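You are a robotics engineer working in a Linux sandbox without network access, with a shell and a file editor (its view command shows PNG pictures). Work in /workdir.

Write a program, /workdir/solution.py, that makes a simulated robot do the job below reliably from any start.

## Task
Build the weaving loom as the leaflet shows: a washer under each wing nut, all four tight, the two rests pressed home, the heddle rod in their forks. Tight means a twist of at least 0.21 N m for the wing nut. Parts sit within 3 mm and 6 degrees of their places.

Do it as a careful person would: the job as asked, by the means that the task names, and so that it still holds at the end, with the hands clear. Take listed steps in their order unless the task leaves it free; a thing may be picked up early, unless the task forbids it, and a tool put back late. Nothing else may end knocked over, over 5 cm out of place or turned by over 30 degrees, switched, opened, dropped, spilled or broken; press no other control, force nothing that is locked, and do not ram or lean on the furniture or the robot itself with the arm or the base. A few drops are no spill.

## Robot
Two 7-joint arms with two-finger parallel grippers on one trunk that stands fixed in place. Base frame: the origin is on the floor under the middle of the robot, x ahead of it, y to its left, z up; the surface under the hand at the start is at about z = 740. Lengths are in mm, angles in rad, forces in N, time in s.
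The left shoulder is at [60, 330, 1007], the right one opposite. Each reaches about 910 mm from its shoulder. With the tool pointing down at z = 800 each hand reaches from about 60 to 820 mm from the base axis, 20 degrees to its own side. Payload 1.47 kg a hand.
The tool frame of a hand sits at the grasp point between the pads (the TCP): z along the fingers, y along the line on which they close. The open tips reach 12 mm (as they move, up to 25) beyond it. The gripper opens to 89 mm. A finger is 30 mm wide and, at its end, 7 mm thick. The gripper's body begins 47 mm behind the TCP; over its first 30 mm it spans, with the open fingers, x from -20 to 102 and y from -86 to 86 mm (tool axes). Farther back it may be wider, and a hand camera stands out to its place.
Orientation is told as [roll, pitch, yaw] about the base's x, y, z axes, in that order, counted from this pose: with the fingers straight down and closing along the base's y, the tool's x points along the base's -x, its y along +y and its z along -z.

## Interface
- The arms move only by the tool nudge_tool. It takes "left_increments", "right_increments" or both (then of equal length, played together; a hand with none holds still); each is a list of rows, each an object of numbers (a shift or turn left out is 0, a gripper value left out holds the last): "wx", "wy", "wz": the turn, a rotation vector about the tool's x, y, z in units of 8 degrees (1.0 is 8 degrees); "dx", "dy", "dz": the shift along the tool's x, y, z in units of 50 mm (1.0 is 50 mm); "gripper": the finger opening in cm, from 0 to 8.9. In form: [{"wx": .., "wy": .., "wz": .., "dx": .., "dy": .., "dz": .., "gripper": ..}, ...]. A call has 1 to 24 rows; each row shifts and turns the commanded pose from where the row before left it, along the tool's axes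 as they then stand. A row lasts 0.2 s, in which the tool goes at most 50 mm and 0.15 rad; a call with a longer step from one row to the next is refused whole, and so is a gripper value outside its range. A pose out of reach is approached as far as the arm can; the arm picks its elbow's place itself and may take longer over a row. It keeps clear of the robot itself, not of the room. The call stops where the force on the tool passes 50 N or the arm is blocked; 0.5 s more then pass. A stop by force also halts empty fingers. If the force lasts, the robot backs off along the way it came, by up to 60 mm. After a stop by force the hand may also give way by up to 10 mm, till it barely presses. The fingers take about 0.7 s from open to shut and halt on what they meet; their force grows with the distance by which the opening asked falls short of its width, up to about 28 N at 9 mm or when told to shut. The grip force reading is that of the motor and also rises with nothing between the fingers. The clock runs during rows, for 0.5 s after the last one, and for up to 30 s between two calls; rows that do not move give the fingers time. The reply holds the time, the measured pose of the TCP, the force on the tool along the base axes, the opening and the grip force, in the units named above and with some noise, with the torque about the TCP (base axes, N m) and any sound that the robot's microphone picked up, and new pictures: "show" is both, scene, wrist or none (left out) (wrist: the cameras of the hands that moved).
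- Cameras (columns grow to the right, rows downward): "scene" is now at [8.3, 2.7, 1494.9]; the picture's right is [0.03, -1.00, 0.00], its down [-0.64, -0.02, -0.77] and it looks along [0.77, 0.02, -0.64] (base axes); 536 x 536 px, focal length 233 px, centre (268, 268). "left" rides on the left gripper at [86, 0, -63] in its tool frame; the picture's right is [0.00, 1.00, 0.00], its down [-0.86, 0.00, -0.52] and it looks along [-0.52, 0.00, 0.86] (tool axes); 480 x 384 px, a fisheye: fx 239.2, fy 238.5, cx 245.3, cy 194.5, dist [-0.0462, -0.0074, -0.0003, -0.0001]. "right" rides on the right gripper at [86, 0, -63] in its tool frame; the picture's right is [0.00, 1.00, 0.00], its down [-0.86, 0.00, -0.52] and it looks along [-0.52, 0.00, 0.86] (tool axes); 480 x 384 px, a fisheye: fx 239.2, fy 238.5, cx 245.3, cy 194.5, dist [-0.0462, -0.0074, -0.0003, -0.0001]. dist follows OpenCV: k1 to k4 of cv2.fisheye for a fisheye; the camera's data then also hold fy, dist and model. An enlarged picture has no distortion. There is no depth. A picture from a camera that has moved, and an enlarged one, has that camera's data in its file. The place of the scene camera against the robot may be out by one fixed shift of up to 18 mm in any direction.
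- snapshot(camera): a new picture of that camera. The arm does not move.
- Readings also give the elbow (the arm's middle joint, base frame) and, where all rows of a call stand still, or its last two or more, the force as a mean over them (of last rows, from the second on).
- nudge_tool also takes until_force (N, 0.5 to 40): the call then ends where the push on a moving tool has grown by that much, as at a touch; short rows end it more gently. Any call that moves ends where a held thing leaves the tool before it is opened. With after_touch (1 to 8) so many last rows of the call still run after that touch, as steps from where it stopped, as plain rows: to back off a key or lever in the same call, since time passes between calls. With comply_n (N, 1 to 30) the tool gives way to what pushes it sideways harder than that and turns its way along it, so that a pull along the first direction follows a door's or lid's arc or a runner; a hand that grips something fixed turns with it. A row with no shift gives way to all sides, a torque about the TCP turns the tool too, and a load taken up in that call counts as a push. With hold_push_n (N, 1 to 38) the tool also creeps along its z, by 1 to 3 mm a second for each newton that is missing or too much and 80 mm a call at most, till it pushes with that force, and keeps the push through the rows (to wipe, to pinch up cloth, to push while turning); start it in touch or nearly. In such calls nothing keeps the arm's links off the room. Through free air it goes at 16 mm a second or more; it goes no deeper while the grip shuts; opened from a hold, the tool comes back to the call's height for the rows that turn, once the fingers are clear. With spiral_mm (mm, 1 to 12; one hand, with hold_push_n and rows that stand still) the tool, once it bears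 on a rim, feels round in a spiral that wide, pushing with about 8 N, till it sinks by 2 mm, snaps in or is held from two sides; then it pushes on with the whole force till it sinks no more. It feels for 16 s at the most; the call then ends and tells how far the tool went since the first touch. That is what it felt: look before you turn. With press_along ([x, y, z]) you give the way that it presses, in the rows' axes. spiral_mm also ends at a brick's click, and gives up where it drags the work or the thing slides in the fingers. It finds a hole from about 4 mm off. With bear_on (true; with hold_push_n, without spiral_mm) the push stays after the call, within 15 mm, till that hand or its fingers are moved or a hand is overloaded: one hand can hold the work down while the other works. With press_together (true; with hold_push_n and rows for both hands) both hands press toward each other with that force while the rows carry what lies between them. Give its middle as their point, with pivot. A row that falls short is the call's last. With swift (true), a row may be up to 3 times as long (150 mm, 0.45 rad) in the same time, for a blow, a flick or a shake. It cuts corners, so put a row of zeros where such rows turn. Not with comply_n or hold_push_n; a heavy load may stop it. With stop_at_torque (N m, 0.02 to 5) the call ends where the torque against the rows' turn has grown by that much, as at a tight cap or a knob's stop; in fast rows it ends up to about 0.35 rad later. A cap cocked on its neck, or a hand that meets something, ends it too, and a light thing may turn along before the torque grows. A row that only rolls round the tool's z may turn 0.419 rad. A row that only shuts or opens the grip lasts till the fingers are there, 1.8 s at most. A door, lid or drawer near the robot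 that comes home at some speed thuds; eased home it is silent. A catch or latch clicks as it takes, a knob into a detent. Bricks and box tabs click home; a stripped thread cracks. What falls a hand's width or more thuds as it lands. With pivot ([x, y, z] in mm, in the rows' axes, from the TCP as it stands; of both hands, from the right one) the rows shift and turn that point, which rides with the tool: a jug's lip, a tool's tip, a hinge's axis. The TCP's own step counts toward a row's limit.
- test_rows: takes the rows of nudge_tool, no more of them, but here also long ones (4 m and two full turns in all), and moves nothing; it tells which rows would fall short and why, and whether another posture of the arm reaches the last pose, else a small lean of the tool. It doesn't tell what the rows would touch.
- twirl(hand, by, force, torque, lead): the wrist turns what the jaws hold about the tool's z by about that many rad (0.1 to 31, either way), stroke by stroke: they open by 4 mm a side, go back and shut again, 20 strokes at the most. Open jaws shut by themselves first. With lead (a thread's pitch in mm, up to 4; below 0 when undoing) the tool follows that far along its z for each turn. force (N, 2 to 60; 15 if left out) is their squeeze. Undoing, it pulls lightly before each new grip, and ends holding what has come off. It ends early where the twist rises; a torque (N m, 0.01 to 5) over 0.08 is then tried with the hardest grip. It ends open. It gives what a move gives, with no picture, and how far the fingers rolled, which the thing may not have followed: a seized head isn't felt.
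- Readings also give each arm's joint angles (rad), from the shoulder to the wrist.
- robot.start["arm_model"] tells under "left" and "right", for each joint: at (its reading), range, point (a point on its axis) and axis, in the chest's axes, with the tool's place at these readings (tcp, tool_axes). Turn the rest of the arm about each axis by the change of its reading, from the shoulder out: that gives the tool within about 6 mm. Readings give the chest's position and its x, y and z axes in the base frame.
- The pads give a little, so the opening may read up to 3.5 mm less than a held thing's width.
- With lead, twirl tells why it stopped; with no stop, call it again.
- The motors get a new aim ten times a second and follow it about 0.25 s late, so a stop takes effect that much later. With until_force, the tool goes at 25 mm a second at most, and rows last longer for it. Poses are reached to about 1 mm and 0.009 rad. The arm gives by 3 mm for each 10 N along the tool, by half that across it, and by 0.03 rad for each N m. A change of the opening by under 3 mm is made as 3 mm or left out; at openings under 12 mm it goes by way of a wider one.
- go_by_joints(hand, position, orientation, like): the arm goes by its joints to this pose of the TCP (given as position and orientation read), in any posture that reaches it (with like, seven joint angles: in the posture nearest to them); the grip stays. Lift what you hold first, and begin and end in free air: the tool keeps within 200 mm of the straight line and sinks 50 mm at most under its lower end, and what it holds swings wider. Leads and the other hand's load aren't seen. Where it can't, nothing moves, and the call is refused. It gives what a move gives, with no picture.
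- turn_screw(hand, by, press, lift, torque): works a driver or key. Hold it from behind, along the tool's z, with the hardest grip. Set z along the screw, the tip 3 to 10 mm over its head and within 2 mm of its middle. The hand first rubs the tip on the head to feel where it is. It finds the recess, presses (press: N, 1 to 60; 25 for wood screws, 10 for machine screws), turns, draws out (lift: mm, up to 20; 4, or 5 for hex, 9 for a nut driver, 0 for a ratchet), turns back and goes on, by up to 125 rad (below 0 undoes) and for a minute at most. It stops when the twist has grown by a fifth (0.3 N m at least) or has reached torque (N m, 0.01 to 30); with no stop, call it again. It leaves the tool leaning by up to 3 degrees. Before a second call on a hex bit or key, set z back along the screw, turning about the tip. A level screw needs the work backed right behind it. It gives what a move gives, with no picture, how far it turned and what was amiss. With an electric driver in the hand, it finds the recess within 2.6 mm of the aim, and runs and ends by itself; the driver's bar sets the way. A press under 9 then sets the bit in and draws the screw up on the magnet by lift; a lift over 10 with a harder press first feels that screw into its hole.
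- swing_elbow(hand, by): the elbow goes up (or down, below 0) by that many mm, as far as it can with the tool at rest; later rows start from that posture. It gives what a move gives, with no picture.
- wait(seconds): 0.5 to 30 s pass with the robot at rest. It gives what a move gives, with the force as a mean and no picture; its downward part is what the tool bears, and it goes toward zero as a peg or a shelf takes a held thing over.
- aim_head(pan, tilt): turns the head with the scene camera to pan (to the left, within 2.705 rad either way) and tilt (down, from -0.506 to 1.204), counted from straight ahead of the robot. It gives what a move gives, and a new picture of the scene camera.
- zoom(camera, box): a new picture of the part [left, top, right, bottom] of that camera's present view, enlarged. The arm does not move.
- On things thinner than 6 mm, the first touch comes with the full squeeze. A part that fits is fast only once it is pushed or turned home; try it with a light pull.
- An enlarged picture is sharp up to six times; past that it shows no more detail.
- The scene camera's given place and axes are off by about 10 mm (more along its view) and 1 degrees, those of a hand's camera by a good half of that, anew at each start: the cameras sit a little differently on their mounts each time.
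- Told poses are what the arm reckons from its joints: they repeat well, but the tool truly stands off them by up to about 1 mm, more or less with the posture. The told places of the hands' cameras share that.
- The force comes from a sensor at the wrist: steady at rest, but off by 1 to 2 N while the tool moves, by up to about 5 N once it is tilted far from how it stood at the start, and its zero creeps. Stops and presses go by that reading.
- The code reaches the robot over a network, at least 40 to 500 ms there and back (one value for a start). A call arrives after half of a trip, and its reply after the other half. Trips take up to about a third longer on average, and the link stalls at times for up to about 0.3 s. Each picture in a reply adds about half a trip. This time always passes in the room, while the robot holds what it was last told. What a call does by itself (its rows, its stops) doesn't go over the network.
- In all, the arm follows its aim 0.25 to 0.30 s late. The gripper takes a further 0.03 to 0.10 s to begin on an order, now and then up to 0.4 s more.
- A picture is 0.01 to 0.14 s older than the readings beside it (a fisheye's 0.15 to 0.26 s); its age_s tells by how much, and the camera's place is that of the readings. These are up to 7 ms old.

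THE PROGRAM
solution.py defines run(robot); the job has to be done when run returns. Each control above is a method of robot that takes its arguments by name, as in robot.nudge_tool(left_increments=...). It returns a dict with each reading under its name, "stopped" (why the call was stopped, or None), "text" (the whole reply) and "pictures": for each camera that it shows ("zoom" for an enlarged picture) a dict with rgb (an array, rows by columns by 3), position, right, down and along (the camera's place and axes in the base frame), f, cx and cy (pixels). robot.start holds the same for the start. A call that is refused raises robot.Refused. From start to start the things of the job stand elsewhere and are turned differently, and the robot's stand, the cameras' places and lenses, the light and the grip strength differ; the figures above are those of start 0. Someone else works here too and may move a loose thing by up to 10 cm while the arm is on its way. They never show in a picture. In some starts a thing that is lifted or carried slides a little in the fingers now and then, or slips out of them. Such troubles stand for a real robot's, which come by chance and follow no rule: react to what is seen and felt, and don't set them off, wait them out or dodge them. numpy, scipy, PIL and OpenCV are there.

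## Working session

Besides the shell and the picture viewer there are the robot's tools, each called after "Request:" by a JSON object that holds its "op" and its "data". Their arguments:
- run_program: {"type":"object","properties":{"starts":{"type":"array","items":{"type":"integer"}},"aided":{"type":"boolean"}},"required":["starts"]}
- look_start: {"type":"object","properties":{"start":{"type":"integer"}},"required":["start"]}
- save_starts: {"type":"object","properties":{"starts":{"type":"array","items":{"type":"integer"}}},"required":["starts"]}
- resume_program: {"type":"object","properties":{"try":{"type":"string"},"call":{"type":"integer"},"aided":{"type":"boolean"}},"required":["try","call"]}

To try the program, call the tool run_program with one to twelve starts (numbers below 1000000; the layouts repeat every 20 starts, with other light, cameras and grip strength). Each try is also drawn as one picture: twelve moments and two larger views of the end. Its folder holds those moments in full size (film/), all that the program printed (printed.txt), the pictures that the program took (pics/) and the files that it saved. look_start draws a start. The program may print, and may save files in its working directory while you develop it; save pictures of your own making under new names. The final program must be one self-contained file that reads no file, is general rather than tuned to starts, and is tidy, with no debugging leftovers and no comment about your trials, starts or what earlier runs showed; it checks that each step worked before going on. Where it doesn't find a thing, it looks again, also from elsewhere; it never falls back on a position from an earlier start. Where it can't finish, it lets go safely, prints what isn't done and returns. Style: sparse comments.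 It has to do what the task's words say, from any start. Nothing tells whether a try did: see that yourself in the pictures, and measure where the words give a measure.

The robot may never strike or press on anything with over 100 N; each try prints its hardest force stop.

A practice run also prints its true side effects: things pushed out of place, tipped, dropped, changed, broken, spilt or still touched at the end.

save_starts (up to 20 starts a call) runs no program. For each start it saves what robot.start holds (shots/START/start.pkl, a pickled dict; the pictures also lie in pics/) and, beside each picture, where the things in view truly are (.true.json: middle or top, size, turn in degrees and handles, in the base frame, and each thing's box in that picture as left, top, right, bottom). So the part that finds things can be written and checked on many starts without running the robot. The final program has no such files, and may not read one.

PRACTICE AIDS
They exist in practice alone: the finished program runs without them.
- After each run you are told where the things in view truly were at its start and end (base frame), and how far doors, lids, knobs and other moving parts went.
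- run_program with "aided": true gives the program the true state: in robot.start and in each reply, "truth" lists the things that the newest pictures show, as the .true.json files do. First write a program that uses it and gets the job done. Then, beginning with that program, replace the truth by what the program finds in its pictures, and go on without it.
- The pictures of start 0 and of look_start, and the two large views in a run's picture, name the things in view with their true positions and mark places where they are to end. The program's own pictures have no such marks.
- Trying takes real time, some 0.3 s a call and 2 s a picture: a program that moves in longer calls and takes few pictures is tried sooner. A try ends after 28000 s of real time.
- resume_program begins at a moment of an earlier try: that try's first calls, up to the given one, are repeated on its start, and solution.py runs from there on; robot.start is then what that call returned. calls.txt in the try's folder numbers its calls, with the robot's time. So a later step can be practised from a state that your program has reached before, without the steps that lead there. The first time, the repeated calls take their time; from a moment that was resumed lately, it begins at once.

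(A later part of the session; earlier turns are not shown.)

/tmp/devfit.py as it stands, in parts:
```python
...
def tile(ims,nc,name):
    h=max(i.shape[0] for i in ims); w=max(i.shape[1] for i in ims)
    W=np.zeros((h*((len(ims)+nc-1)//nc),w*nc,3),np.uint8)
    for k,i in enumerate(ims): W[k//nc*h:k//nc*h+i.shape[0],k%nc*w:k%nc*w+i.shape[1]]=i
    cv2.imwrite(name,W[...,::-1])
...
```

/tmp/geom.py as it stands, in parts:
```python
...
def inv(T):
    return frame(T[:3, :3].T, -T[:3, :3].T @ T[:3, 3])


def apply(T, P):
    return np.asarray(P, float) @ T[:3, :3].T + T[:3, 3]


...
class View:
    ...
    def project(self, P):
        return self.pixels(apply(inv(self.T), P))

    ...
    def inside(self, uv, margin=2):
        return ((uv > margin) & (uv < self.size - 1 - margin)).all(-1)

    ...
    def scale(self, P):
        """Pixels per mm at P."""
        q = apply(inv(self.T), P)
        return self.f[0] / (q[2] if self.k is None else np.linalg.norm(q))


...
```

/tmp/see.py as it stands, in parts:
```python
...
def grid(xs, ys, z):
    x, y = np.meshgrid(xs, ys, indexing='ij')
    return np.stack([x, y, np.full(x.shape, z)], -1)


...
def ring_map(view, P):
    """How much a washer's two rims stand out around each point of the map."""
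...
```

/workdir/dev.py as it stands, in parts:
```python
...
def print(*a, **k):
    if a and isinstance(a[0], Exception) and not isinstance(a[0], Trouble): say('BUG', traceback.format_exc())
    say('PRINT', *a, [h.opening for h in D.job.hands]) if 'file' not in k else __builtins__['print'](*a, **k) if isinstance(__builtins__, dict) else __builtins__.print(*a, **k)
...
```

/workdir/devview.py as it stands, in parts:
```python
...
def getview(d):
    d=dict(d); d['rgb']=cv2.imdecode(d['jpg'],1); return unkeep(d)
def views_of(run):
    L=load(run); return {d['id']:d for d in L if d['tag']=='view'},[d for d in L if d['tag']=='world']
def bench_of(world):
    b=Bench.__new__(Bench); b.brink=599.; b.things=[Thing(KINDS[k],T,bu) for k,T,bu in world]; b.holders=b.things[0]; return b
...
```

```bash
cd /workdir && cat devview.py ed.py && ls t_*.py && grep -n 'locate' runs/029_*/dev.log runs/028_*/dev.log | cut -c1-120 | head -60; grep -h 'END' runs/029_*/dev.log
```

```text
from devfit import *
from plan import *
import sys
KINDS={k.name:k for k in (rail,beam,rod,washer,nut,rest,holders)}
def getview(d):
    d=dict(d); d['rgb']=cv2.imdecode(d['jpg'],1); return unkeep(d)
def views_of(run):
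    L=load(run); return {d['id']:d for d in L if d['tag']=='view'},[d for d in L if d['tag']=='world']
def bench_of(world):
    b=Bench.__new__(Bench); b.brink=599.; b.things=[Thing(KINDS[k],T,bu) for k,T,bu in world]; b.holders=b.things[0]; return b
def show(run,ids,name='tmp/v.png',nc=3,size=420,overlay=True):
    V,W=views_of(run); ims=[]
    for i in ids:
        v=getview(V[i]); after=[w for w in W if w['id']>i]; world=after[0]['world'] if after else V[i]['world']
        b=bench_of(world)
        im=v.rgb.copy()
        if overlay:
            for t in b.things:
                if v.inside(v.project(t.points)).any() and apply(inv(v.T),t.points)[:,2].min()>5:
                    for q,o in zip(*edge_points(v.behind([u for u in b.things if u is not t and u.gap(t.middle)[0]<200]),t.kind.shape,t.T,7)[3:6:2]):
                        cv2.circle(im,tuple(int(a) for a in q.round()),1,(255,0,0) if o else (0,255,0),-1)
        im=cv2.resize(im,(size,size*im.shape[0]//im.shape[1]),interpolation=cv2.INTER_AREA); cv2.putText(im,str(i),(4,18),0,0.6,(255,255,0),2); ims.append(im)
    tile(ims,nc,name)
if __name__=='__main__':
    show('runs/'+sys.argv[1],eval(sys.argv[2]),nc=int(sys.argv[3]) if len(sys.argv)>3 else 3,size=int(sys.argv[4]) if len(sys.argv)>4 else 420,overlay=len(sys.argv)<6)
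def sub(f,a,b):
    s=open(f).read(); assert s.count(a)==1,(f,a,s.count(a)); open(f,'w').write(s.replace(a,b))
def between(f,a,b,new):
    s=open(f).read(); i=s.index(a); j=s.index(b,i) if b else len(s); open(f,'w').write(s[:i]+new+s[j:])
t_257.py
t_arm.py
t_aud.py
t_aud2.py
t_board.py
t_board2.py
t_cal.py
t_clasp.py
t_col.py
t_d.py
t_det.py
t_front.py
t_gauge.py
t_held.py
t_loc.py
t_mos.py
t_near.py
t_nut.py
t_pin.py
t_plan.py
t_prof.py
t_ref.py
t_refit.py
t_reg.py
t_roll.py
t_room.py
t_route.py
t_shear.py
t_show.py
t_sight.py
t_st.py
t_tab.py
t_way.py
runs/029_start261/dev.log:75: 334.4 #226  locate v68 [0.1 0.1 0.3 1.5]
runs/029_start261/dev.log:218:1000.3 #585  locate v159 [ 0.9  1.6  0.1 -5.4]
runs/029_start261/dev.log:256:1133.8 #663  locate v190 [0.9 0.7 0.2 3.5]
runs/029_start261/dev.log:281:1200.3 #704  locate v214 [ 0.5 -0.   0.4  2. ]
runs/029_start261/dev.log:306:1254.3 #740  locate v236 [ 1.  -0.   0.   1.6]
runs/029_start261/dev.log:331:1326.4 #780  locate v259 [1.  0.1 0.2 2.3]
runs/029_start261/dev.log:356:1398.8 #821  locate v283 [ 0.8 -0.   0.3  2.1]
runs/029_start261/dev.log:381:1456.4 #857  locate v305 [0.8 0.2 0.1 1.5]
runs/029_start261/dev.log:406:1527.8 #897  locate v328 [ 0.9 -0.1  0.   1. ]
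runs/029_start261/dev.log:431:1585.0 #933  locate v350 [ 1.1 -0.1  0.   0.7]
runs/029_start261/dev.log:456:1643.5 #969  locate v372 [1.  0.4 0.  1.1]
runs/029_start261/dev.log:481:1719.7 #1009  locate v395 [1. 1. 0. 1.]
runs/029_start261/dev.log:506:1795.7 #1049  locate v418 [0.7 0.4 0.2 2.3]
runs/029_start261/dev.log:531:1853.5 #1085  locate v440 [ 0.9  2.8  0.2 -0.8]
runs/029_start263/dev.log:312:1560.3 #845  locate v175 [-1.1 -3.4 -1.2  0.7]
runs/029_start263/dev.log:388:1974.4 #1051  locate v222 [-0.1 -0.4 -0.3 -0.6]
runs/029_start264/dev.log:65: 207.8 #190  locate v60 [ 0.  -2.1 -0.9 -3.3]
runs/029_start264/dev.log:258:1054.7 #723  locate v169 [-0.9 -1.8  0.6  0.9]
runs/029_start266/dev.log:233: 930.0 #596  locate v158 [ 0.  0. -0. -0.]
runs/029_start266/dev.log:284:1209.5 #735  locate v193 [ 1.3 -0.8  0.3  0.5]
runs/029_start266/dev.log:369:1758.5 #1008  locate v245 [ 0.2 -0.3 -0.4 -0.9]
runs/029_start266/dev.log:400:1878.2 #1086  locate v275 [-0.5 -0.   0.2  1.6]
runs/029_start266/dev.log:432:1996.2 #1167  locate v305 [0.2 0.4 0.2 0.2]
runs/029_start266/dev.log:463:2108.5 #1244  locate v335 [ 0.2 -0.3 -0.4 -0.9]
runs/029_start266/dev.log:495:2225.5 #1323  locate v365 [-0.3 -0.   0.  -0.2]
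runs/029_start266/dev.log:527:2346.2 #1404  locate v395 [ 0.  0. -0. -0.]
runs/029_start266/dev.log:558:2465.9 #1481  locate v425 [ 0.5 -0.1 -0.3 -1.3]
runs/029_start266/dev.log:590:2586.8 #1562  locate v455 [-0.5 -0.   0.2  1.6]
runs/029_start266/dev.log:622:2709.6 #1643  locate v485 [0.3 0.  0.6 1.3]
runs/029_start266/dev.log:653:2826.5 #1724  locate v515 [ 0.1  0.1 -0.3 -1.3]
runs/029_start266/dev.log:684:2943.3 #1805  locate v545 [-0.3  0.2  0.2  0.2]
runs/029_start266/dev.log:715:3065.4 #1886  locate v575 [-0.2  0.2  0.2  0.1]
runs/029_start267/dev.log:232:1117.5 #686  locate v147 [-0.8 -1.4  0.6 -0.5]
runs/029_start269/dev.log:308:1741.8 #914  locate v182 [ 0.5  0.8 -0.5  1.5]
runs/029_start269/dev.log:339:1870.1 #993  locate v212 [-0.3  0.1  0.2  0.9]
runs/029_start269/dev.log:371:1991.8 #1070  locate v242 [ 0.2 -0.8 -0.1 -0.4]
runs/029_start269/dev.log:404:2119.3 #1149  locate v272 [ 0.   0.5  0.1 -0.3]
runs/029_start269/dev.log:442:2279.9 #1246  locate v305 [-0.7 -0.3  0.3  2.5]
runs/029_start269/dev.log:473:2411.0 #1327  locate v335 [ 0.3 -0.4  0.5  2.3]
runs/029_start269/dev.log:504:2540.9 #1404  locate v365 [ 0.   0.3 -0.2  1.1]
runs/029_start269/dev.log:536:2677.0 #1485  locate v395 [-0.5  0.   0.2  0.8]
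runs/029_start269/dev.log:567:2808.3 #1566  locate v425 [0.3 0.2 0.2 2.2]
runs/029_start269/dev.log:598:2932.4 #1643  locate v455 [ 0.   0.6  0.  -0.2]
runs/029_start269/dev.log:630:3061.9 #1724  locate v485 [-0.2  0.1  0.2  0.8]
runs/029_start271/dev.log:175: 556.4 #446  locate v136 [ 0.7 -0.2  0.4  2.1]
runs/029_start271/dev.log:212: 648.3 #521  locate v168 [-0.3  0.2 -0.3 -1.4]
runs/029_start274/dev.log:147: 512.0 #393  locate v111 [ 0.8 -1.5 -0.2  1.5]
runs/029_start274/dev.log:288:1311.5 #823  locate v188 [-2.6 -1.2 -0.9 -3.4]
runs/029_start274/dev.log:352:1664.0 #1019  locate v233 [ 1.   1.3 -0.7 -1.6]
runs/029_start274/dev.log:384:1750.0 #1090  locate v263 [ 0.3 -0.9 -0.5 -1.5]
runs/029_start277/dev.log:85: 284.1 #244  locate v88 [-0.9 -3.  -0.  -1.7]
runs/029_start277/dev.log:300:1073.6 #761  locate v209 [ 0.6 -0.3 -0.2 -0.8]
runs/029_start277/dev.log:341:1193.9 #843  locate v242 [-0.8 -1.9  0.1 -0.7]
runs/029_start277/dev.log:448:1894.1 #1197  locate v300 [-1.1 -0.1 -0.1 -0.6]
runs/029_start278/dev.log:157: 686.1 #457  locate v117 [-37.9   1.2 -15.  -54. ]
runs/029_start278/dev.log:184: 747.4 #499  locate v141 [ 5.4 -2.   3.5 12.9]
runs/029_start278/dev.log:209: 808.4 #541  locate v165 [ 5.5 -0.7  3.4 14.1]
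runs/029_start278/dev.log:234: 866.0 #583  locate v189 [9.6 0.2 1.8 8.2]
runs/029_start278/dev.log:259: 929.6 #625  locate v213 [ 5.8 -2.3  3.7 12.9]
runs/029_start278/dev.log:284: 991.3 #667  locate v237 [ 5.6 -2.   3.9 15.9]
1899.5 #1099 END real 6815 cpu 335
2289.2 #1222 END real 11777 cpu 199
1755.1 #1128 END real 9648 cpu 185
3101.5 #1904 END real 14274 cpu 347
1955.0 #1115 END real 10473 cpu 169
1619.7 #964 END real 8739 cpu 157
3430.9 #1904 END real 15221 cpu 389
1969.1 #1242 END real 9990 cpu 221
2040.6 #1272 END real 10947 cpu 191
2124.2 #1347 END real 11450 cpu 224
1437.2 #975 END real 5228 cpu 297
 551.8 #332 END real 2287 cpu 89
```

```bash
cd /workdir && for r in 941 945 947 946 948 944 942; do echo == $r; grep -E 'flat|clasp|  grip|regard|PRINT|stopped in row' runs/031_start$r/dev.log | grep -A4 -B1 -E 'clasp.*w16' | cut -c1-170; done
```

```text
== 941
 137.3 #111  flat v49 [485.6  85.6 769.2] d [-0.8 -0.3 -0. ] edge 2.4 board [0. 0.] brink 599.0 met 0.88
 139.3 #113 clasp <[484.  86. 770.] right c2.9 w16+6 p-0/r0->p0 [519. -74. 757.]>
 161.1 #125 PRINT a washer is not where it was [21.6, 21.2]
 202.0 #158 clasp <[580. -73. 757.] left c0.2 w18+14 p0/r-0->p0 [489. 271. 755.]>
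 211.0 #165  grip 9.1 18.0
 213.1 #167 regard v71 l w 18.0 [-0.6 -0.1 21.6] yaw -0.1 tilt 179.6 d [-0.8  0.1 -0.1  0.2  0.3  0.8] met 0.99
== 945
 242.4 #184  flat v55 [512.4 221.9 749.7] d [0.3 0.4 0. ] edge 2.2 board [ 0.1 -0. ] brink 599.0 met 0.74
 243.8 #186 clasp <[512. 222. 749.] left c1.3 w16+16 p0/r0->p-0 [ 570. -125.  757.]>
 253.4 #193    ! nudge_tool stopped in row 7 (left hand): the force on the tool changed by as much as was asked; the commanded pose now lies on the row's line, as far alo
 266.3 #203 PRINT a washer is not where it was [32.4, 31.9]
== 947
 193.9 #142  flat v52 [461.9  21.9 750. ] d [ 1.4  0.3 -0. ] edge 3.1 board [ 0.1 -0. ] brink 599.0 met 0.88
 195.4 #144 clasp <[462.  22. 750.] left c1.3 w16+16 p0/r0->p0 [519. -74. 757.]>
 232.0 #165    ! nudge_tool stopped in row 8 (left hand): the force on the tool changed by as much as was asked; the commanded pose now lies on the row's line, as far alo
 241.8 #173  flat v55 [460.6  23.8 750. ] d [-0.1 -0.4 -0. ] edge 1.8 board [ 0. -0.] brink 599.0 met 0.88
 243.3 #175 clasp <[461.  24. 751.] left c2.5 w16+16 p0/r0->p0 [519. -74. 757.]>
 269.8 #191 PRINT a washer is not where it was [31.6, 32.4]
== 946
== 948
== 944
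 198.0 #114  flat v49 [557.5 109.1 769.9] d [-1.7  0.4 -0.1] edge 2.0 board [0. 0.] brink 599.0 met 0.82
 200.8 #116 clasp <[557. 109. 770.] right c2.4 w16+6 p0/r-0->p0 [640. -75. 757.]>
 214.4 #124  grip 7 16.8
 216.7 #126 regard v51 r w 16.8 [17.5 -0.  22.1] yaw 179.7 tilt 179.8 d [-0.7 -0.  -0.1 -0.2  0.  -0.2] met 0.86
 224.1 #130  regard v52 r w 16.8 [17.4 -0.  22.2] yaw 179.0 tilt 179.8 d [ 0.1 -0.  -0.1 -0.1 -0.3  1.2] met 0.97
 229.4 #132    ! nudge_tool stopped in row 7 (right hand): the force on the tool changed by as much as was asked; the commanded pose now lies on the row's line, as far al
== 942
 171.7 #100  flat v32 [462.5  66.4 749.9] d [ 1.   0.3 -0.1] edge 2.2 board [0.1 0. ] brink 599.0 met 0.90
 174.3 #102 clasp <[462.  66. 750.] left c1.4 w16+16 p0/r0->p0 [519. -76. 757.]>
 183.7 #106    ! nudge_tool stopped in row 7 (left hand): the force on the tool changed by as much as was asked; the commanded pose now lies on the row's line, as far alo
 185.1 #107  grip 7 16.8
 187.5 #109 regard v34 l w 16.8 [17.9 -0.  22.1] yaw 179.6 tilt 179.8 d [ 0.2 -0.  -0.2  0.1 -0.4  1.3] met 0.83
 195.9 #113  regard v35 l w 16.8 [18.1 -0.  21.9] yaw 179.5 tilt 179.9 d [-0.2 -0.   0.3  0.   0.3  0.1] met 0.96
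```

```bash
cd /workdir && for r in 940 943 946 941 945 947; do echo == $r; grep -E 'FLAT|FOUND|survey|stock|<washer|PRINT|flat v' runs/031_start$r/dev.log | cut -c1-150; tail -3 runs/031_start$r/printed.txt | cut -c1-200; done; cat devfit.py | head -40
```

```text
== 940
  42.9 #48 stock board [689.28 120.85 749.     0.     0.    -0.05] [ 0.59 -0.09  4.44 -0.04  1.18 -0.05] [-1.07  0.52  4.16  0.83 -0.25 -0.52]
  62.9 #54 inspect v28 l <washer [ 569.  -124.6  757.6] yaw -0.0 tilt 0.0> d [ 0.3 -1.   1.5  0.   0.1 -0. ] met 0.90
  84.4 #69 FLAT [419. 271. 740.]
  84.4 #69 survey
  98.1 #94  stock board [689.28 120.85 749.     0.     0.    -0.05] [ 0.59 -0.09  4.44 -0.04  1.18 -0.05] [-1.07  0.52  4.16  0.83 -0.25 -0.52]
  98.1 #94 FOUND [ 629.2 -124.1  756.9] 4
 114.6 #97 inspect v48 r <washer [ 628.4 -123.7  757.1] yaw -0.0 tilt 0.0> d [-0.8  0.4  1.   0.   0.   0. ] met 0.84
 131.9 #111  inspect v51 r <washer [ 569.  -123.1  756.7] yaw -0.2 tilt 0.0> d [-0.6  1.  -0.5  0.5 -0.2 -0. ] met 0.87
 144.2 #118 inspect v52 l <washer [ 569.3 -123.6  756.8] yaw -0.2 tilt 0.0> d [ 0.3 -0.4  0.1 -0.   0.  -0. ] met 0.88
 166.4 #133 FLAT [539. 321. 749.]
 170.1 #137 flat v54 [538.1 320.5 749.8] d [-1.3 -0.4  0. ] edge 0.0 board [-0.2  0. ] brink 599.0 met 0.89
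 170.1 #137 edge_out <washer [538.1 320.5 749. ] yaw 0.0 tilt 0.0>
 189.8 #152  flat v55 [522.7 320.6 750. ] d [1.6 0.1 0.1] edge 13.1 board [ 0.5 -0. ] brink 599.0 met 0.84
 189.8 #152 edge_out <washer [522.7 320.6 749.2] yaw 180.0 tilt 0.0>
 205.3 #164  flat v56 [514.8 320.7 749.8] d [ 3.9  0.1 -0.1] edge 5.5 board [-0.3  0. ] brink 599.0 met 0.86
 205.3 #164 edge_out <washer [514.8 320.7 749. ] yaw 180.0 tilt 0.0>
 221.4 #177  flat v57 [511.3 320.2 749.9] d [ 0.8 -0.5  0.1] edge 2.0 board [ 0.1 -0. ] brink 599.0 met 0.88
 222.7 #179 inspect v58 l <washer [511.4 320.3 749.6] yaw 180.0 tilt 0.0> d [-0.1 -0.1  0.5  0.  -0.   0. ] met 0.78
 247.2 #198  inspect v61 l <washer [ 569.3 -123.3  756.9] yaw -179.8 tilt 0.0> d [ 0.2 -0.7 -0.5  0.5  0.   0. ] met 0.85
['table ok', 'board ok']
== 943
  42.7 #48 stock board [689.45 170.28 749.    -0.    -0.     0.09] [-2.97  3.5  -5.81 -0.25  0.2   0.35] [-7.6   3.96  4.2   0.37  0.08  0.22]
  59.1 #54 inspect v28 l <washer [570.  -73.6 757. ] yaw 0.1 tilt 0.0> d [0.  0.5 0.9 0.  0.  0. ] met 0.83
  80.7 #68 FLAT [419. 320. 740.]
  80.7 #68 survey
  93.6 #93  stock board [689.45 170.28 749.    -0.    -0.     0.09] [-2.97  3.5  -5.81 -0.25  0.2   0.35] [-7.6   3.96  4.2   0.37  0.08  0.22]
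  93.6 #93 FOUND [705.4 435.6 771.4] 4
 117.8 #98 inspect v48 l <washer [705.4 435.6 770.6] yaw 0.1 tilt 0.0> d [0. 0. 0. 0. 0. 0.] met 0.15
 117.8 #98 PRINT a washer is not where it was [23.8, 88.4]
 122.0 #100 survey
 132.0 #124  stock board [689.45 170.28 749.    -0.    -0.     0.09] [-2.97  3.5  -5.81 -0.25  0.2   0.35] [-7.6   3.96  4.2   0.37  0.08  0.22]
 152.4 #130 inspect v67 l <washer [630.3 -73.7 757.2] yaw 0.1 tilt 0.0> d [ 0.1 -0.3  1.1 -0.   0.1  0. ] met 0.83
 174.3 #145 FLAT [569. 370. 749.]
 178.5 #149 flat v69 [569.3 369.1 749.8] d [ 0.1 -1.   0. ] edge 0.0 board [0. 0.] brink 599.0 met 1.00
 178.5 #149 edge_out <washer [569.3 369.1 749. ] yaw 0.0 tilt 0.0>
 204.0 #168  flat v70 [519.9 368.5 749.9] d [ 1.6 -0.6  0.1] edge 9.7 board [1. 0.] brink 599.0 met 0.80
 204.0 #168 edge_out <washer [519.9 368.5 749.1] yaw -179.9 tilt 0.0>
 220.6 #180  flat v71 [512.9 368.5 749.9] d [0. 0. 0.] edge 3.0 board [-0.3 -0. ] brink 599.0 met 0.39
 220.6 #180 PRINT a washer is not where it was [41.9, 88.4]
 223.8 #182 survey
 237.9 #206  stock board [690.13 170.28 749.    -0.    -0.     0.09] [-2.97  3.5  -5.81 -0.25  0.2   0.35] [-7.6   3.96  4.2   0.37  0.08  0.22]
['table a washer is not where it was', 'board a washer is not where it was']
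== 946
  59.0 #48 stock board [639.74  70.81 749.    -0.     0.    -0.07] [-4.44 -2.04  4.48  0.08 -0.43  0.64] [-1.14 -0.8  -0.72  1.18 -0.42 -0.84]
  78.2 #51 inspect v28 r <washer [ 699.4 -173.5  756.8] yaw -0.0 tilt 0.0> d [-0.   0.1  0.7  0.   0.   0. ] met 0.88
 106.7 #66 FLAT [370. 221. 740.]
 106.7 #66 survey
 131.7 #94  stock board [639.74  70.81 749.    -0.     0.    -0.07] [-4.44 -2.04  4.48  0.08 -0.43  0.64] [-1.14 -0.8  -0.72  1.18 -0.42 -0.84]
 131.7 #94 FOUND [368.6 221.6 740.8] 4
 151.0 #97 flat v48 [369.1 222.2 740.6] d [ 0.4  0.5 -0.2] edge 0.0 board [0. 0.] brink 599.0 met 0.97
 151.0 #97 edge_out <washer [369.1 222.2 739.8] yaw -0.0 tilt 0.0>
 190.9 #117 PRINT the left hand was stopped: stopped in row 8 (left hand): the force on the tool passed its limit at 50 N (the readings are from after
 194.7 #119 survey
 210.9 #144  stock board [639.74  70.81 749.    -0.     0.    -0.07] [-4.44 -2.04  4.48  0.08 -0.43  0.64] [-1.14 -0.8  -0.72  1.18 -0.42 -0.84]
 235.7 #150 inspect v67 l <washer [ 519.1 -174.8  757.6] yaw -0.0 tilt 0.0> d [ 0.2 -1.5  1.5 -0.   0.1  0. ] met 0.86
 258.3 #162 FLAT [490.  21. 749.]
 263.4 #166 flat v69 [489.7  21.6 749.8] d [0.  0.7 0. ] edge 0.0 board [-0.3  0. ] brink 599.0 met 0.96
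 263.4 #166 edge_out <washer [489.7  21.6 749. ] yaw 0.0 tilt 0.0>
 295.6 #183  flat v70 [473.7   5.8 749.8] d [ 1.7  1.9 -0. ] edge 20.1 board [ 0.1 -0. ] brink 599.0 met 0.91
 295.6 #183 edge_out <washer [473.7   5.8 749. ] yaw -135.0 tilt 0.0>
 321.0 #195 PRINT the left hand was stopped: stopped in row 5 (left hand): the force on the tool passed its limit at 50 N (the readings are from after
 326.1 #198 survey
 347.4 #223  stock board [639.61  70.81 749.    -0.     0.    -0.07] [-4.44 -2.04  4.48  0.08 -0.43  0.64] [-1.14 -0.8  -0.72  1.18 -0.42 -0.84]
['table the left hand was stopped: stopped in row 8 (left hand): the force on the tool passed its limit at 50 N (the readings are from after the stop); the commanded pose is now the measured one', 'bo
== 941
  44.8 #48 stock board [638.89 171.5  749.     0.    -0.     0.23] [ 4.51 -5.03  6.74 -0.66  0.06  0.38] [-5.39 -3.51  6.45 -0.5   0.12 -0.13]
  57.6 #51 inspect v28 r <washer [519.6 -73.1 757.7] yaw 0.1 tilt 0.0> d [ 0.3  0.   1.6 -0.   0.1  0. ] met 0.85
  80.1 #66 FLAT [474.  92. 769.]
  80.1 #66 survey
  98.1 #93  stock board [638.89 171.5  749.     0.    -0.     0.23] [ 4.51 -5.03  6.74 -0.66  0.06  0.38] [-5.39 -3.51  6.45 -0.5   0.12 -0.13]
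  98.1 #93 FOUND [474.8  93.2 769.4] 4
 116.0 #96 flat v48 [474.6  93.1 769.2] d [-0.2 -0.1 -0.2] edge 18.4 board [0. 0.] brink 599.0 met 1.00
 116.0 #96 edge_out <washer [474.6  93.1 768.4] yaw 0.1 tilt 0.0>
 137.3 #111  flat v49 [485.6  85.6 769.2] d [-0.8 -0.3 -0. ] edge 2.4 board [0. 0.] brink 599.0 met 0.88
 139.3 #113 inspect v50 r <washer [484.4  86.2 769.6] yaw -31.7 tilt 0.0> d [-1.3 -0.1  1.2  0.  -0.   0. ] met 0.07
 161.1 #125 inspect v51 l <washer [484.4  86.2 769.6] yaw -31.7 tilt 0.0> d [0. 0. 0. 0. 0. 0.] met 0.05
 161.1 #125 PRINT a washer is not where it was [21.6, 21.2]
 166.5 #128 survey
 181.5 #152  stock board [638.89 171.5  749.     0.    -0.     0.23] [ 4.51 -5.03  6.74 -0.66  0.06  0.38] [-5.39 -3.51  6.45 -0.5   0.12 -0.13]
 202.0 #158 inspect v70 l <washer [580.1 -73.4 756.1] yaw 0.1 tilt 0.0> d [ 0.2 -1.   0.   0.   0.  -0. ] met 0.83
 223.7 #173 FLAT [489. 271. 749.]
 227.8 #177 flat v72 [489.2 271.4 749.6] d [ 0.5  0.2 -0.2] edge 0.0 board [1. 0.] brink 599.0 met 1.00
 227.8 #177 edge_out <washer [489.2 271.4 748.8] yaw 0.0 tilt 0.0>
 246.1 #191  flat v73 [473.6 271.  749.7] d [ 2.1 -0.3  0.1] edge 13.1 board [0.9 0. ] brink 599.0 met 0.85
 246.1 #191 edge_out <washer [473.6 271.  748.9] yaw -179.9 tilt 0.0>
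 264.4 #205  flat v74 [461.8 271.  749.7] d [0. 0. 0.] edge 1.4 board [-0.2 -0. ] brink 599.0 met 0.36
 264.4 #205 PRINT a washer is not where it was [41.6, 88.8]
 267.6 #207 survey
 280.2 #231  stock board [640.69 171.5  749.     0.    -0.     0.23] [ 4.51 -5.03  6.74 -0.66  0.06  0.38] [-5.39 -3.51  6.45 -0.5   0.12 -0.13]
['rail a washer is not where it was', 'board a washer is not where it was']
== 945
  48.5 #48 stock board [689.86 120.13 749.    -0.     0.    -0.04] [ 3.73  5.54  5.65  0.45  0.4  -0.22] [ 1.83 -3.53 -1.98  0.8  -1.11  0.23]
  70.5 #54 inspect v28 l <washer [ 568.9 -124.8  755.7] yaw -0.0 tilt 0.0> d [-0.7 -0.1 -0.4 -0.  -0.   0. ] met 0.94
  93.3 #69 FLAT [570. 170. 749.]
  97.2 #73 flat v30 [571.  170.5 749.6] d [ 1.2  0.3 -0.2] edge 298.9 board [0. 0.] brink 599.0 met 1.00
  97.2 #73 edge_out <washer [571.  170.5 748.8] yaw 0.0 tilt 0.0>
 122.3 #92  flat v31 [521.9 170.8 749.6] d [ 1.9  0.3 -0. ] edge 11.8 board [ 0.3 -0. ] brink 599.0 met 0.81
 122.3 #92 edge_out <washer [521.9 170.8 748.8] yaw 180.0 tilt 0.0>
 138.7 #104  flat v32 [512.9 170.8 749.6] d [0. 0. 0.] edge 3.0 board [-0.1  0. ] brink 599.0 met 0.38
 138.7 #104 PRINT a washer is not where it was [42.5, 88.8]
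 141.9 #106 survey
 153.4 #130  stock board [689.98 120.13 749.    -0.     0.    -0.04] [ 3.73  5.54  5.65  0.45  0.4  -0.22] [ 1.83 -3.53 -1.98  0.8  -1.11  0.23]
 172.4 #133 inspect v51 r <washer [ 749.9 -124.9  756.6] yaw -0.0 tilt 0.0> d [-0.6  0.4  0.5  0.   0.  -0. ] met 0.83
 192.2 #147 FLAT [540. 220. 749.]
 203.4 #154 flat v53 [539.6 221.3 749.7] d [-0.5  1.1 -0.1] edge 0.0 board [-0.6  0. ] brink 599.0 met 0.99
 203.4 #154 edge_out <washer [539.6 221.3 748.9] yaw 0.0 tilt 0.0>
 225.8 #172  flat v54 [519.1 221.4 749.6] d [ 0.5  0.2 -0. ] edge 9.0 board [ 0.7 -0. ] brink 599.0 met 0.78
 225.8 #172 edge_out <washer [519.1 221.4 748.8] yaw 180.0 tilt 0.0>
 242.4 #184  flat v55 [512.4 221.9 749.7] d [0.3 0.4 0. ] edge 2.2 board [ 0.1 -0. ] brink 599.0 met 0.74
 243.8 #186 inspect v56 l <washer [512.  221.9 748.3] yaw 180.0 tilt 0.0> d [ 0.5 -0.  -0.5  0.   0.  -0. ] met 0.89
 266.3 #203 inspect v57 r <washer [512.  221.9 748.3] yaw 180.0 tilt 0.0> d [0. 0. 0. 0. 0. 0.] met 0.03
 266.3 #203 PRINT a washer is not where it was [32.4, 31.9]
 271.4 #206 survey
 287.1 #233  stock board [690.24 120.13 749.    -0.     0.    -0.04] [ 3.73  5.54  5.65  0.45  0.4  -0.22] [ 1.83 -3.53 -1.98  0.8  -1.11  0.23]
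['board a washer is not where it was', 'board a washer is not where it was']
== 947
  49.7 #48 stock board [639.17 170.8  749.    -0.     0.    -0.02] [-2.74  1.11  5.96 -0.04 -0.38 -0.44] [-1.85 -3.06 -4.37 -0.07 -0.43 -0.22]
  67.4 #51 inspect v28 r <washer [518.6 -74.  757.5] yaw -0.0 tilt 0.0> d [ 0.3 -0.1  1.4 -0.   0.1  0. ] met 0.84
  83.6 #63 PRINT a washer has slipped out of the hand [88.8, 9.6]
  86.9 #65 survey
 105.9 #92  stock board [639.17 170.8  749.    -0.     0.    -0.02] [-2.74  1.11  5.96 -0.04 -0.38 -0.44] [-1.85 -3.06 -4.37 -0.07 -0.43 -0.22]
 126.5 #95 inspect v48 r <washer [698.6 -73.5 757. ] yaw -0.0 tilt 0.0> d [-1.   0.7  0.9 -0.   0.   0. ] met 0.83
 148.4 #110 FLAT [489.  21. 749.]
 152.2 #114 flat v50 [487.8  21.7 749.8] d [-1.3  0.8 -0. ] edge 0.0 board [-0.6  0. ] brink 599.0 met 1.00
 152.2 #114 edge_out <washer [487.8  21.7 749. ] yaw 0.0 tilt 0.0>
 177.0 #130  flat v51 [471.3  21.6 750. ] d [ 0.9 -0.1  0.2] edge 12.7 board [ 0.1 -0. ] brink 599.0 met 0.89
 177.0 #130 edge_out <washer [471.3  21.6 749.2] yaw 180.0 tilt 0.0>
 193.9 #142  flat v52 [461.9  21.9 750. ] d [ 1.4  0.3 -0. ] edge 3.1 board [ 0.1 -0. ] brink 599.0 met 0.88
 195.4 #144 inspect v53 l <washer [462.   22.1 749.6] yaw 180.0 tilt 0.0> d [-0.1 -0.2  0.5  0.  -0.  -0. ] met 0.76
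 215.7 #156 inspect v54 r <washer [466.7  24.2 749.2] yaw 180.0 tilt 0.0> d [-4.7 -2.  -0.4 -0.   0.  -0. ] met 0.83
 215.7 #156 edge_out <washer [466.7  24.2 749.2] yaw 180.0 tilt 0.0>
 241.8 #173  flat v55 [460.6  23.8 750. ] d [-0.1 -0.4 -0. ] edge 1.8 board [ 0. -0.] brink 599.0 met 0.88
 243.3 #175 inspect v56 l <washer [461.   23.7 749.8] yaw 180.0 tilt 0.0> d [-0.4  0.1  0.6  0.  -0.  -0. ] met 0.08
 269.8 #191 inspect v57 r <washer [461.   23.7 749.8] yaw 180.0 tilt 0.0> d [0. 0. 0. 0. 0. 0.] met 0.05
 269.8 #191 PRINT a washer is not where it was [31.6, 32.4]
 275.2 #194 survey
 292.3 #220  stock board [638.9  170.8  749.    -0.     0.    -0.02] [-2.74  1.11  5.96 -0.04 -0.38 -0.44] [-1.85 -3.06 -4.37 -0.07 -0.43 -0.22]
['rail a washer has slipped out of the hand', 'board a washer is not where it was']
from geom import *
import pickle
from scipy.optimize import least_squares
def p6(x): return frame(turn(np.array(x[3:6])/100), x[:3])
def draw(view, items, sc=2, step=3):
    im=cv2.resize(view.rgb,None,fx=sc,fy=sc,interpolation=cv2.INTER_CUBIC).copy()
    for shape,T in items:
        e,t,P,uv,n,o=edge_points(view,shape,T,step)
        for q,oo in zip(uv,o):
            q=np.round((q+0.5)*sc-0.5).astype(int); cv2.circle(im,tuple(int(a) for a in q),0 if sc<2 else 1,(255,0,0) if oo else (0,255,0),-1)
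    return im
def tile(ims,nc,name):
    h=max(i.shape[0] for i in ims); w=max(i.shape[1] for i in ims)
    W=np.zeros((h*((len(ims)+nc-1)//nc),w*nc,3),np.uint8)
    for k,i in enumerate(ims): W[k//nc*h:k//nc*h+i.shape[0],k%nc*w:k%nc*w+i.shape[1]]=i
    cv2.imwrite(name,W[...,::-1])
def bundle(views, x0, scene, reaches=(12,8,5,3,2,2), prior=None, verbose=True, creases=True, step=5, keep=None):
    """scene(x, full) -> (list of cam poses, list of (Shape or V, T, view idx list or None, tint))"""
    x=np.array(x0,float); x0=x.copy()
    for reach in reaches:
        cams,items=scene(x,True); obs=[]
        for vi,v in enumerate(views):
            v.T=cams[vi]
            for k,(shape,T,vs,tint) in enumerate(items):
                if vs is not None and vi not in vs: continue
                e,t,P,uv,n,o=edge_points(v,shape,T,step,creases)
                if len(e)<3: continue
                d,w=find_edges(v,uv,n,o,reach,tint)
                g=w>0
                if keep is not None: g&=keep(vi,k,P,o)
                obs.append((vi,k,shape.E[e[g]],t[g],(uv+d[:,None]*n)[g],n[g],w[g]))
        def res(x,split=False):
            cams,items=scene(x,False); out=[]
            for vi,k,E,t,q,n,w in obs:
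                V,T=items[k][:2]
                if isinstance(V,Shape): V=V.V
                P=V[E[:,0]]+t[:,None]*(V[E[:,1]]-V[E[:,0]])
                out.append(((views[vi].pixels(apply(inv(cams[vi])@T,P))-q)*n).sum(1)*(1 if split else w))
            if split: return out
            if prior is not None: out.append((x-x0)/prior)
```

```bash
cd /workdir && cat > t_wash.py <<'EOF'
from devview import *
import time
def survey(run, first, skip=(washer,)):
    V, W = views_of('runs/' + run)
    vs = [getview(V[i]) for i in range(first, first + 18)]
    w = [w for w in W if w['why'] == 'stock' and w['id'] >= first + 18][0]['world']
    b = bench_of(w); b.things = [t for t in b.things if t.kind not in skip]
    return vs, b
if __name__ == '__main__':
    ims = []
    for run, p in (('031_start940', (419, 271, 741)), ('031_start943', (419, 320, 741)), ('031_start946', (370, 221, 741)), ('031_start943', (705, 436, 771))):
        vs, b = survey(run, 30); p = np.array(p, float)
        for k, v in enumerate(vs):
            uv = v.project(p)
            if v.inside(uv, 20) and apply(inv(v.T), p)[2] > 0:
                Q = grid(np.arange(p[0] - 20, p[0] + 20, 0.8), np.arange(p[1] - 20, p[1] + 20, 0.8), 756.)
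                s = ring_map(v, Q); print(run, k, 'scale', round(v.scale(p), 2), 'ring', s.max().round(2), Q[np.unravel_index(s.argmax(), s.shape)].round())
                r = int(30 * v.scale(p)); im = cv2.getRectSubPix(v.rgb, (2 * r, 2 * r), tuple(map(float, uv))); ims.append(cv2.resize(im, (200, 200)))
    tile(ims, 6, 'tmp/v.png')
EOF
python3 t_wash.py; sed -n 40,80p devfit.py | grep -n -A14 'def unkeep'
```

```text
031_start940 0 scale 1.74 ring 1.06 [425. 273. 756.]
031_start943 0 scale 1.77 ring 0.78 [424. 322. 756.]
031_start946 0 scale 1.75 ring 1.08 [374. 223. 756.]
031_start943 4 scale 1.46 ring 0.86 [688. 439. 756.]
031_start943 7 scale 1.72 ring 0.84 [688. 439. 756.]
17:def unkeep(d):
18-    v=View.__new__(View); v.rgb=d['rgb']; v.T=d['T']; v.told=d['told']; v.f=d['f']; v.c=d['c']; v.k=d['k']; v.tool=d['tool']; v.cast=d.get('cast',np.array([-0.14,-0.15]))
19-    v.size=np.array(v.rgb.shape[1::-1]); v.smooth=cv2.GaussianBlur(v.rgb.astype(np.float32),(0,0),0.8); v.hidden_by=[]; v.margin=1.5
20-    if 'opening' in d:
21-        from parts import hand_boxes, finger_parts
22-        v.hidden_by=[(Shape(finger_parts(d['opening'])+[box(*b) for b in hand_boxes(d['opening'])[[0,2,7,10]]]),v.tool)]; v.margin=0.3 if d['opening']<5 else 1.5
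23-    return v
24-np.set_printoptions(precision=2,suppress=True,linewidth=170)
25-
26-def load(run):
27-    out=[]
28-    with open(run+'/log.pkl','rb') as f:
29-        while True:
30-            try: d=pickle.load(f)
31-            except (EOFError,pickle.UnpicklingError): return out
```

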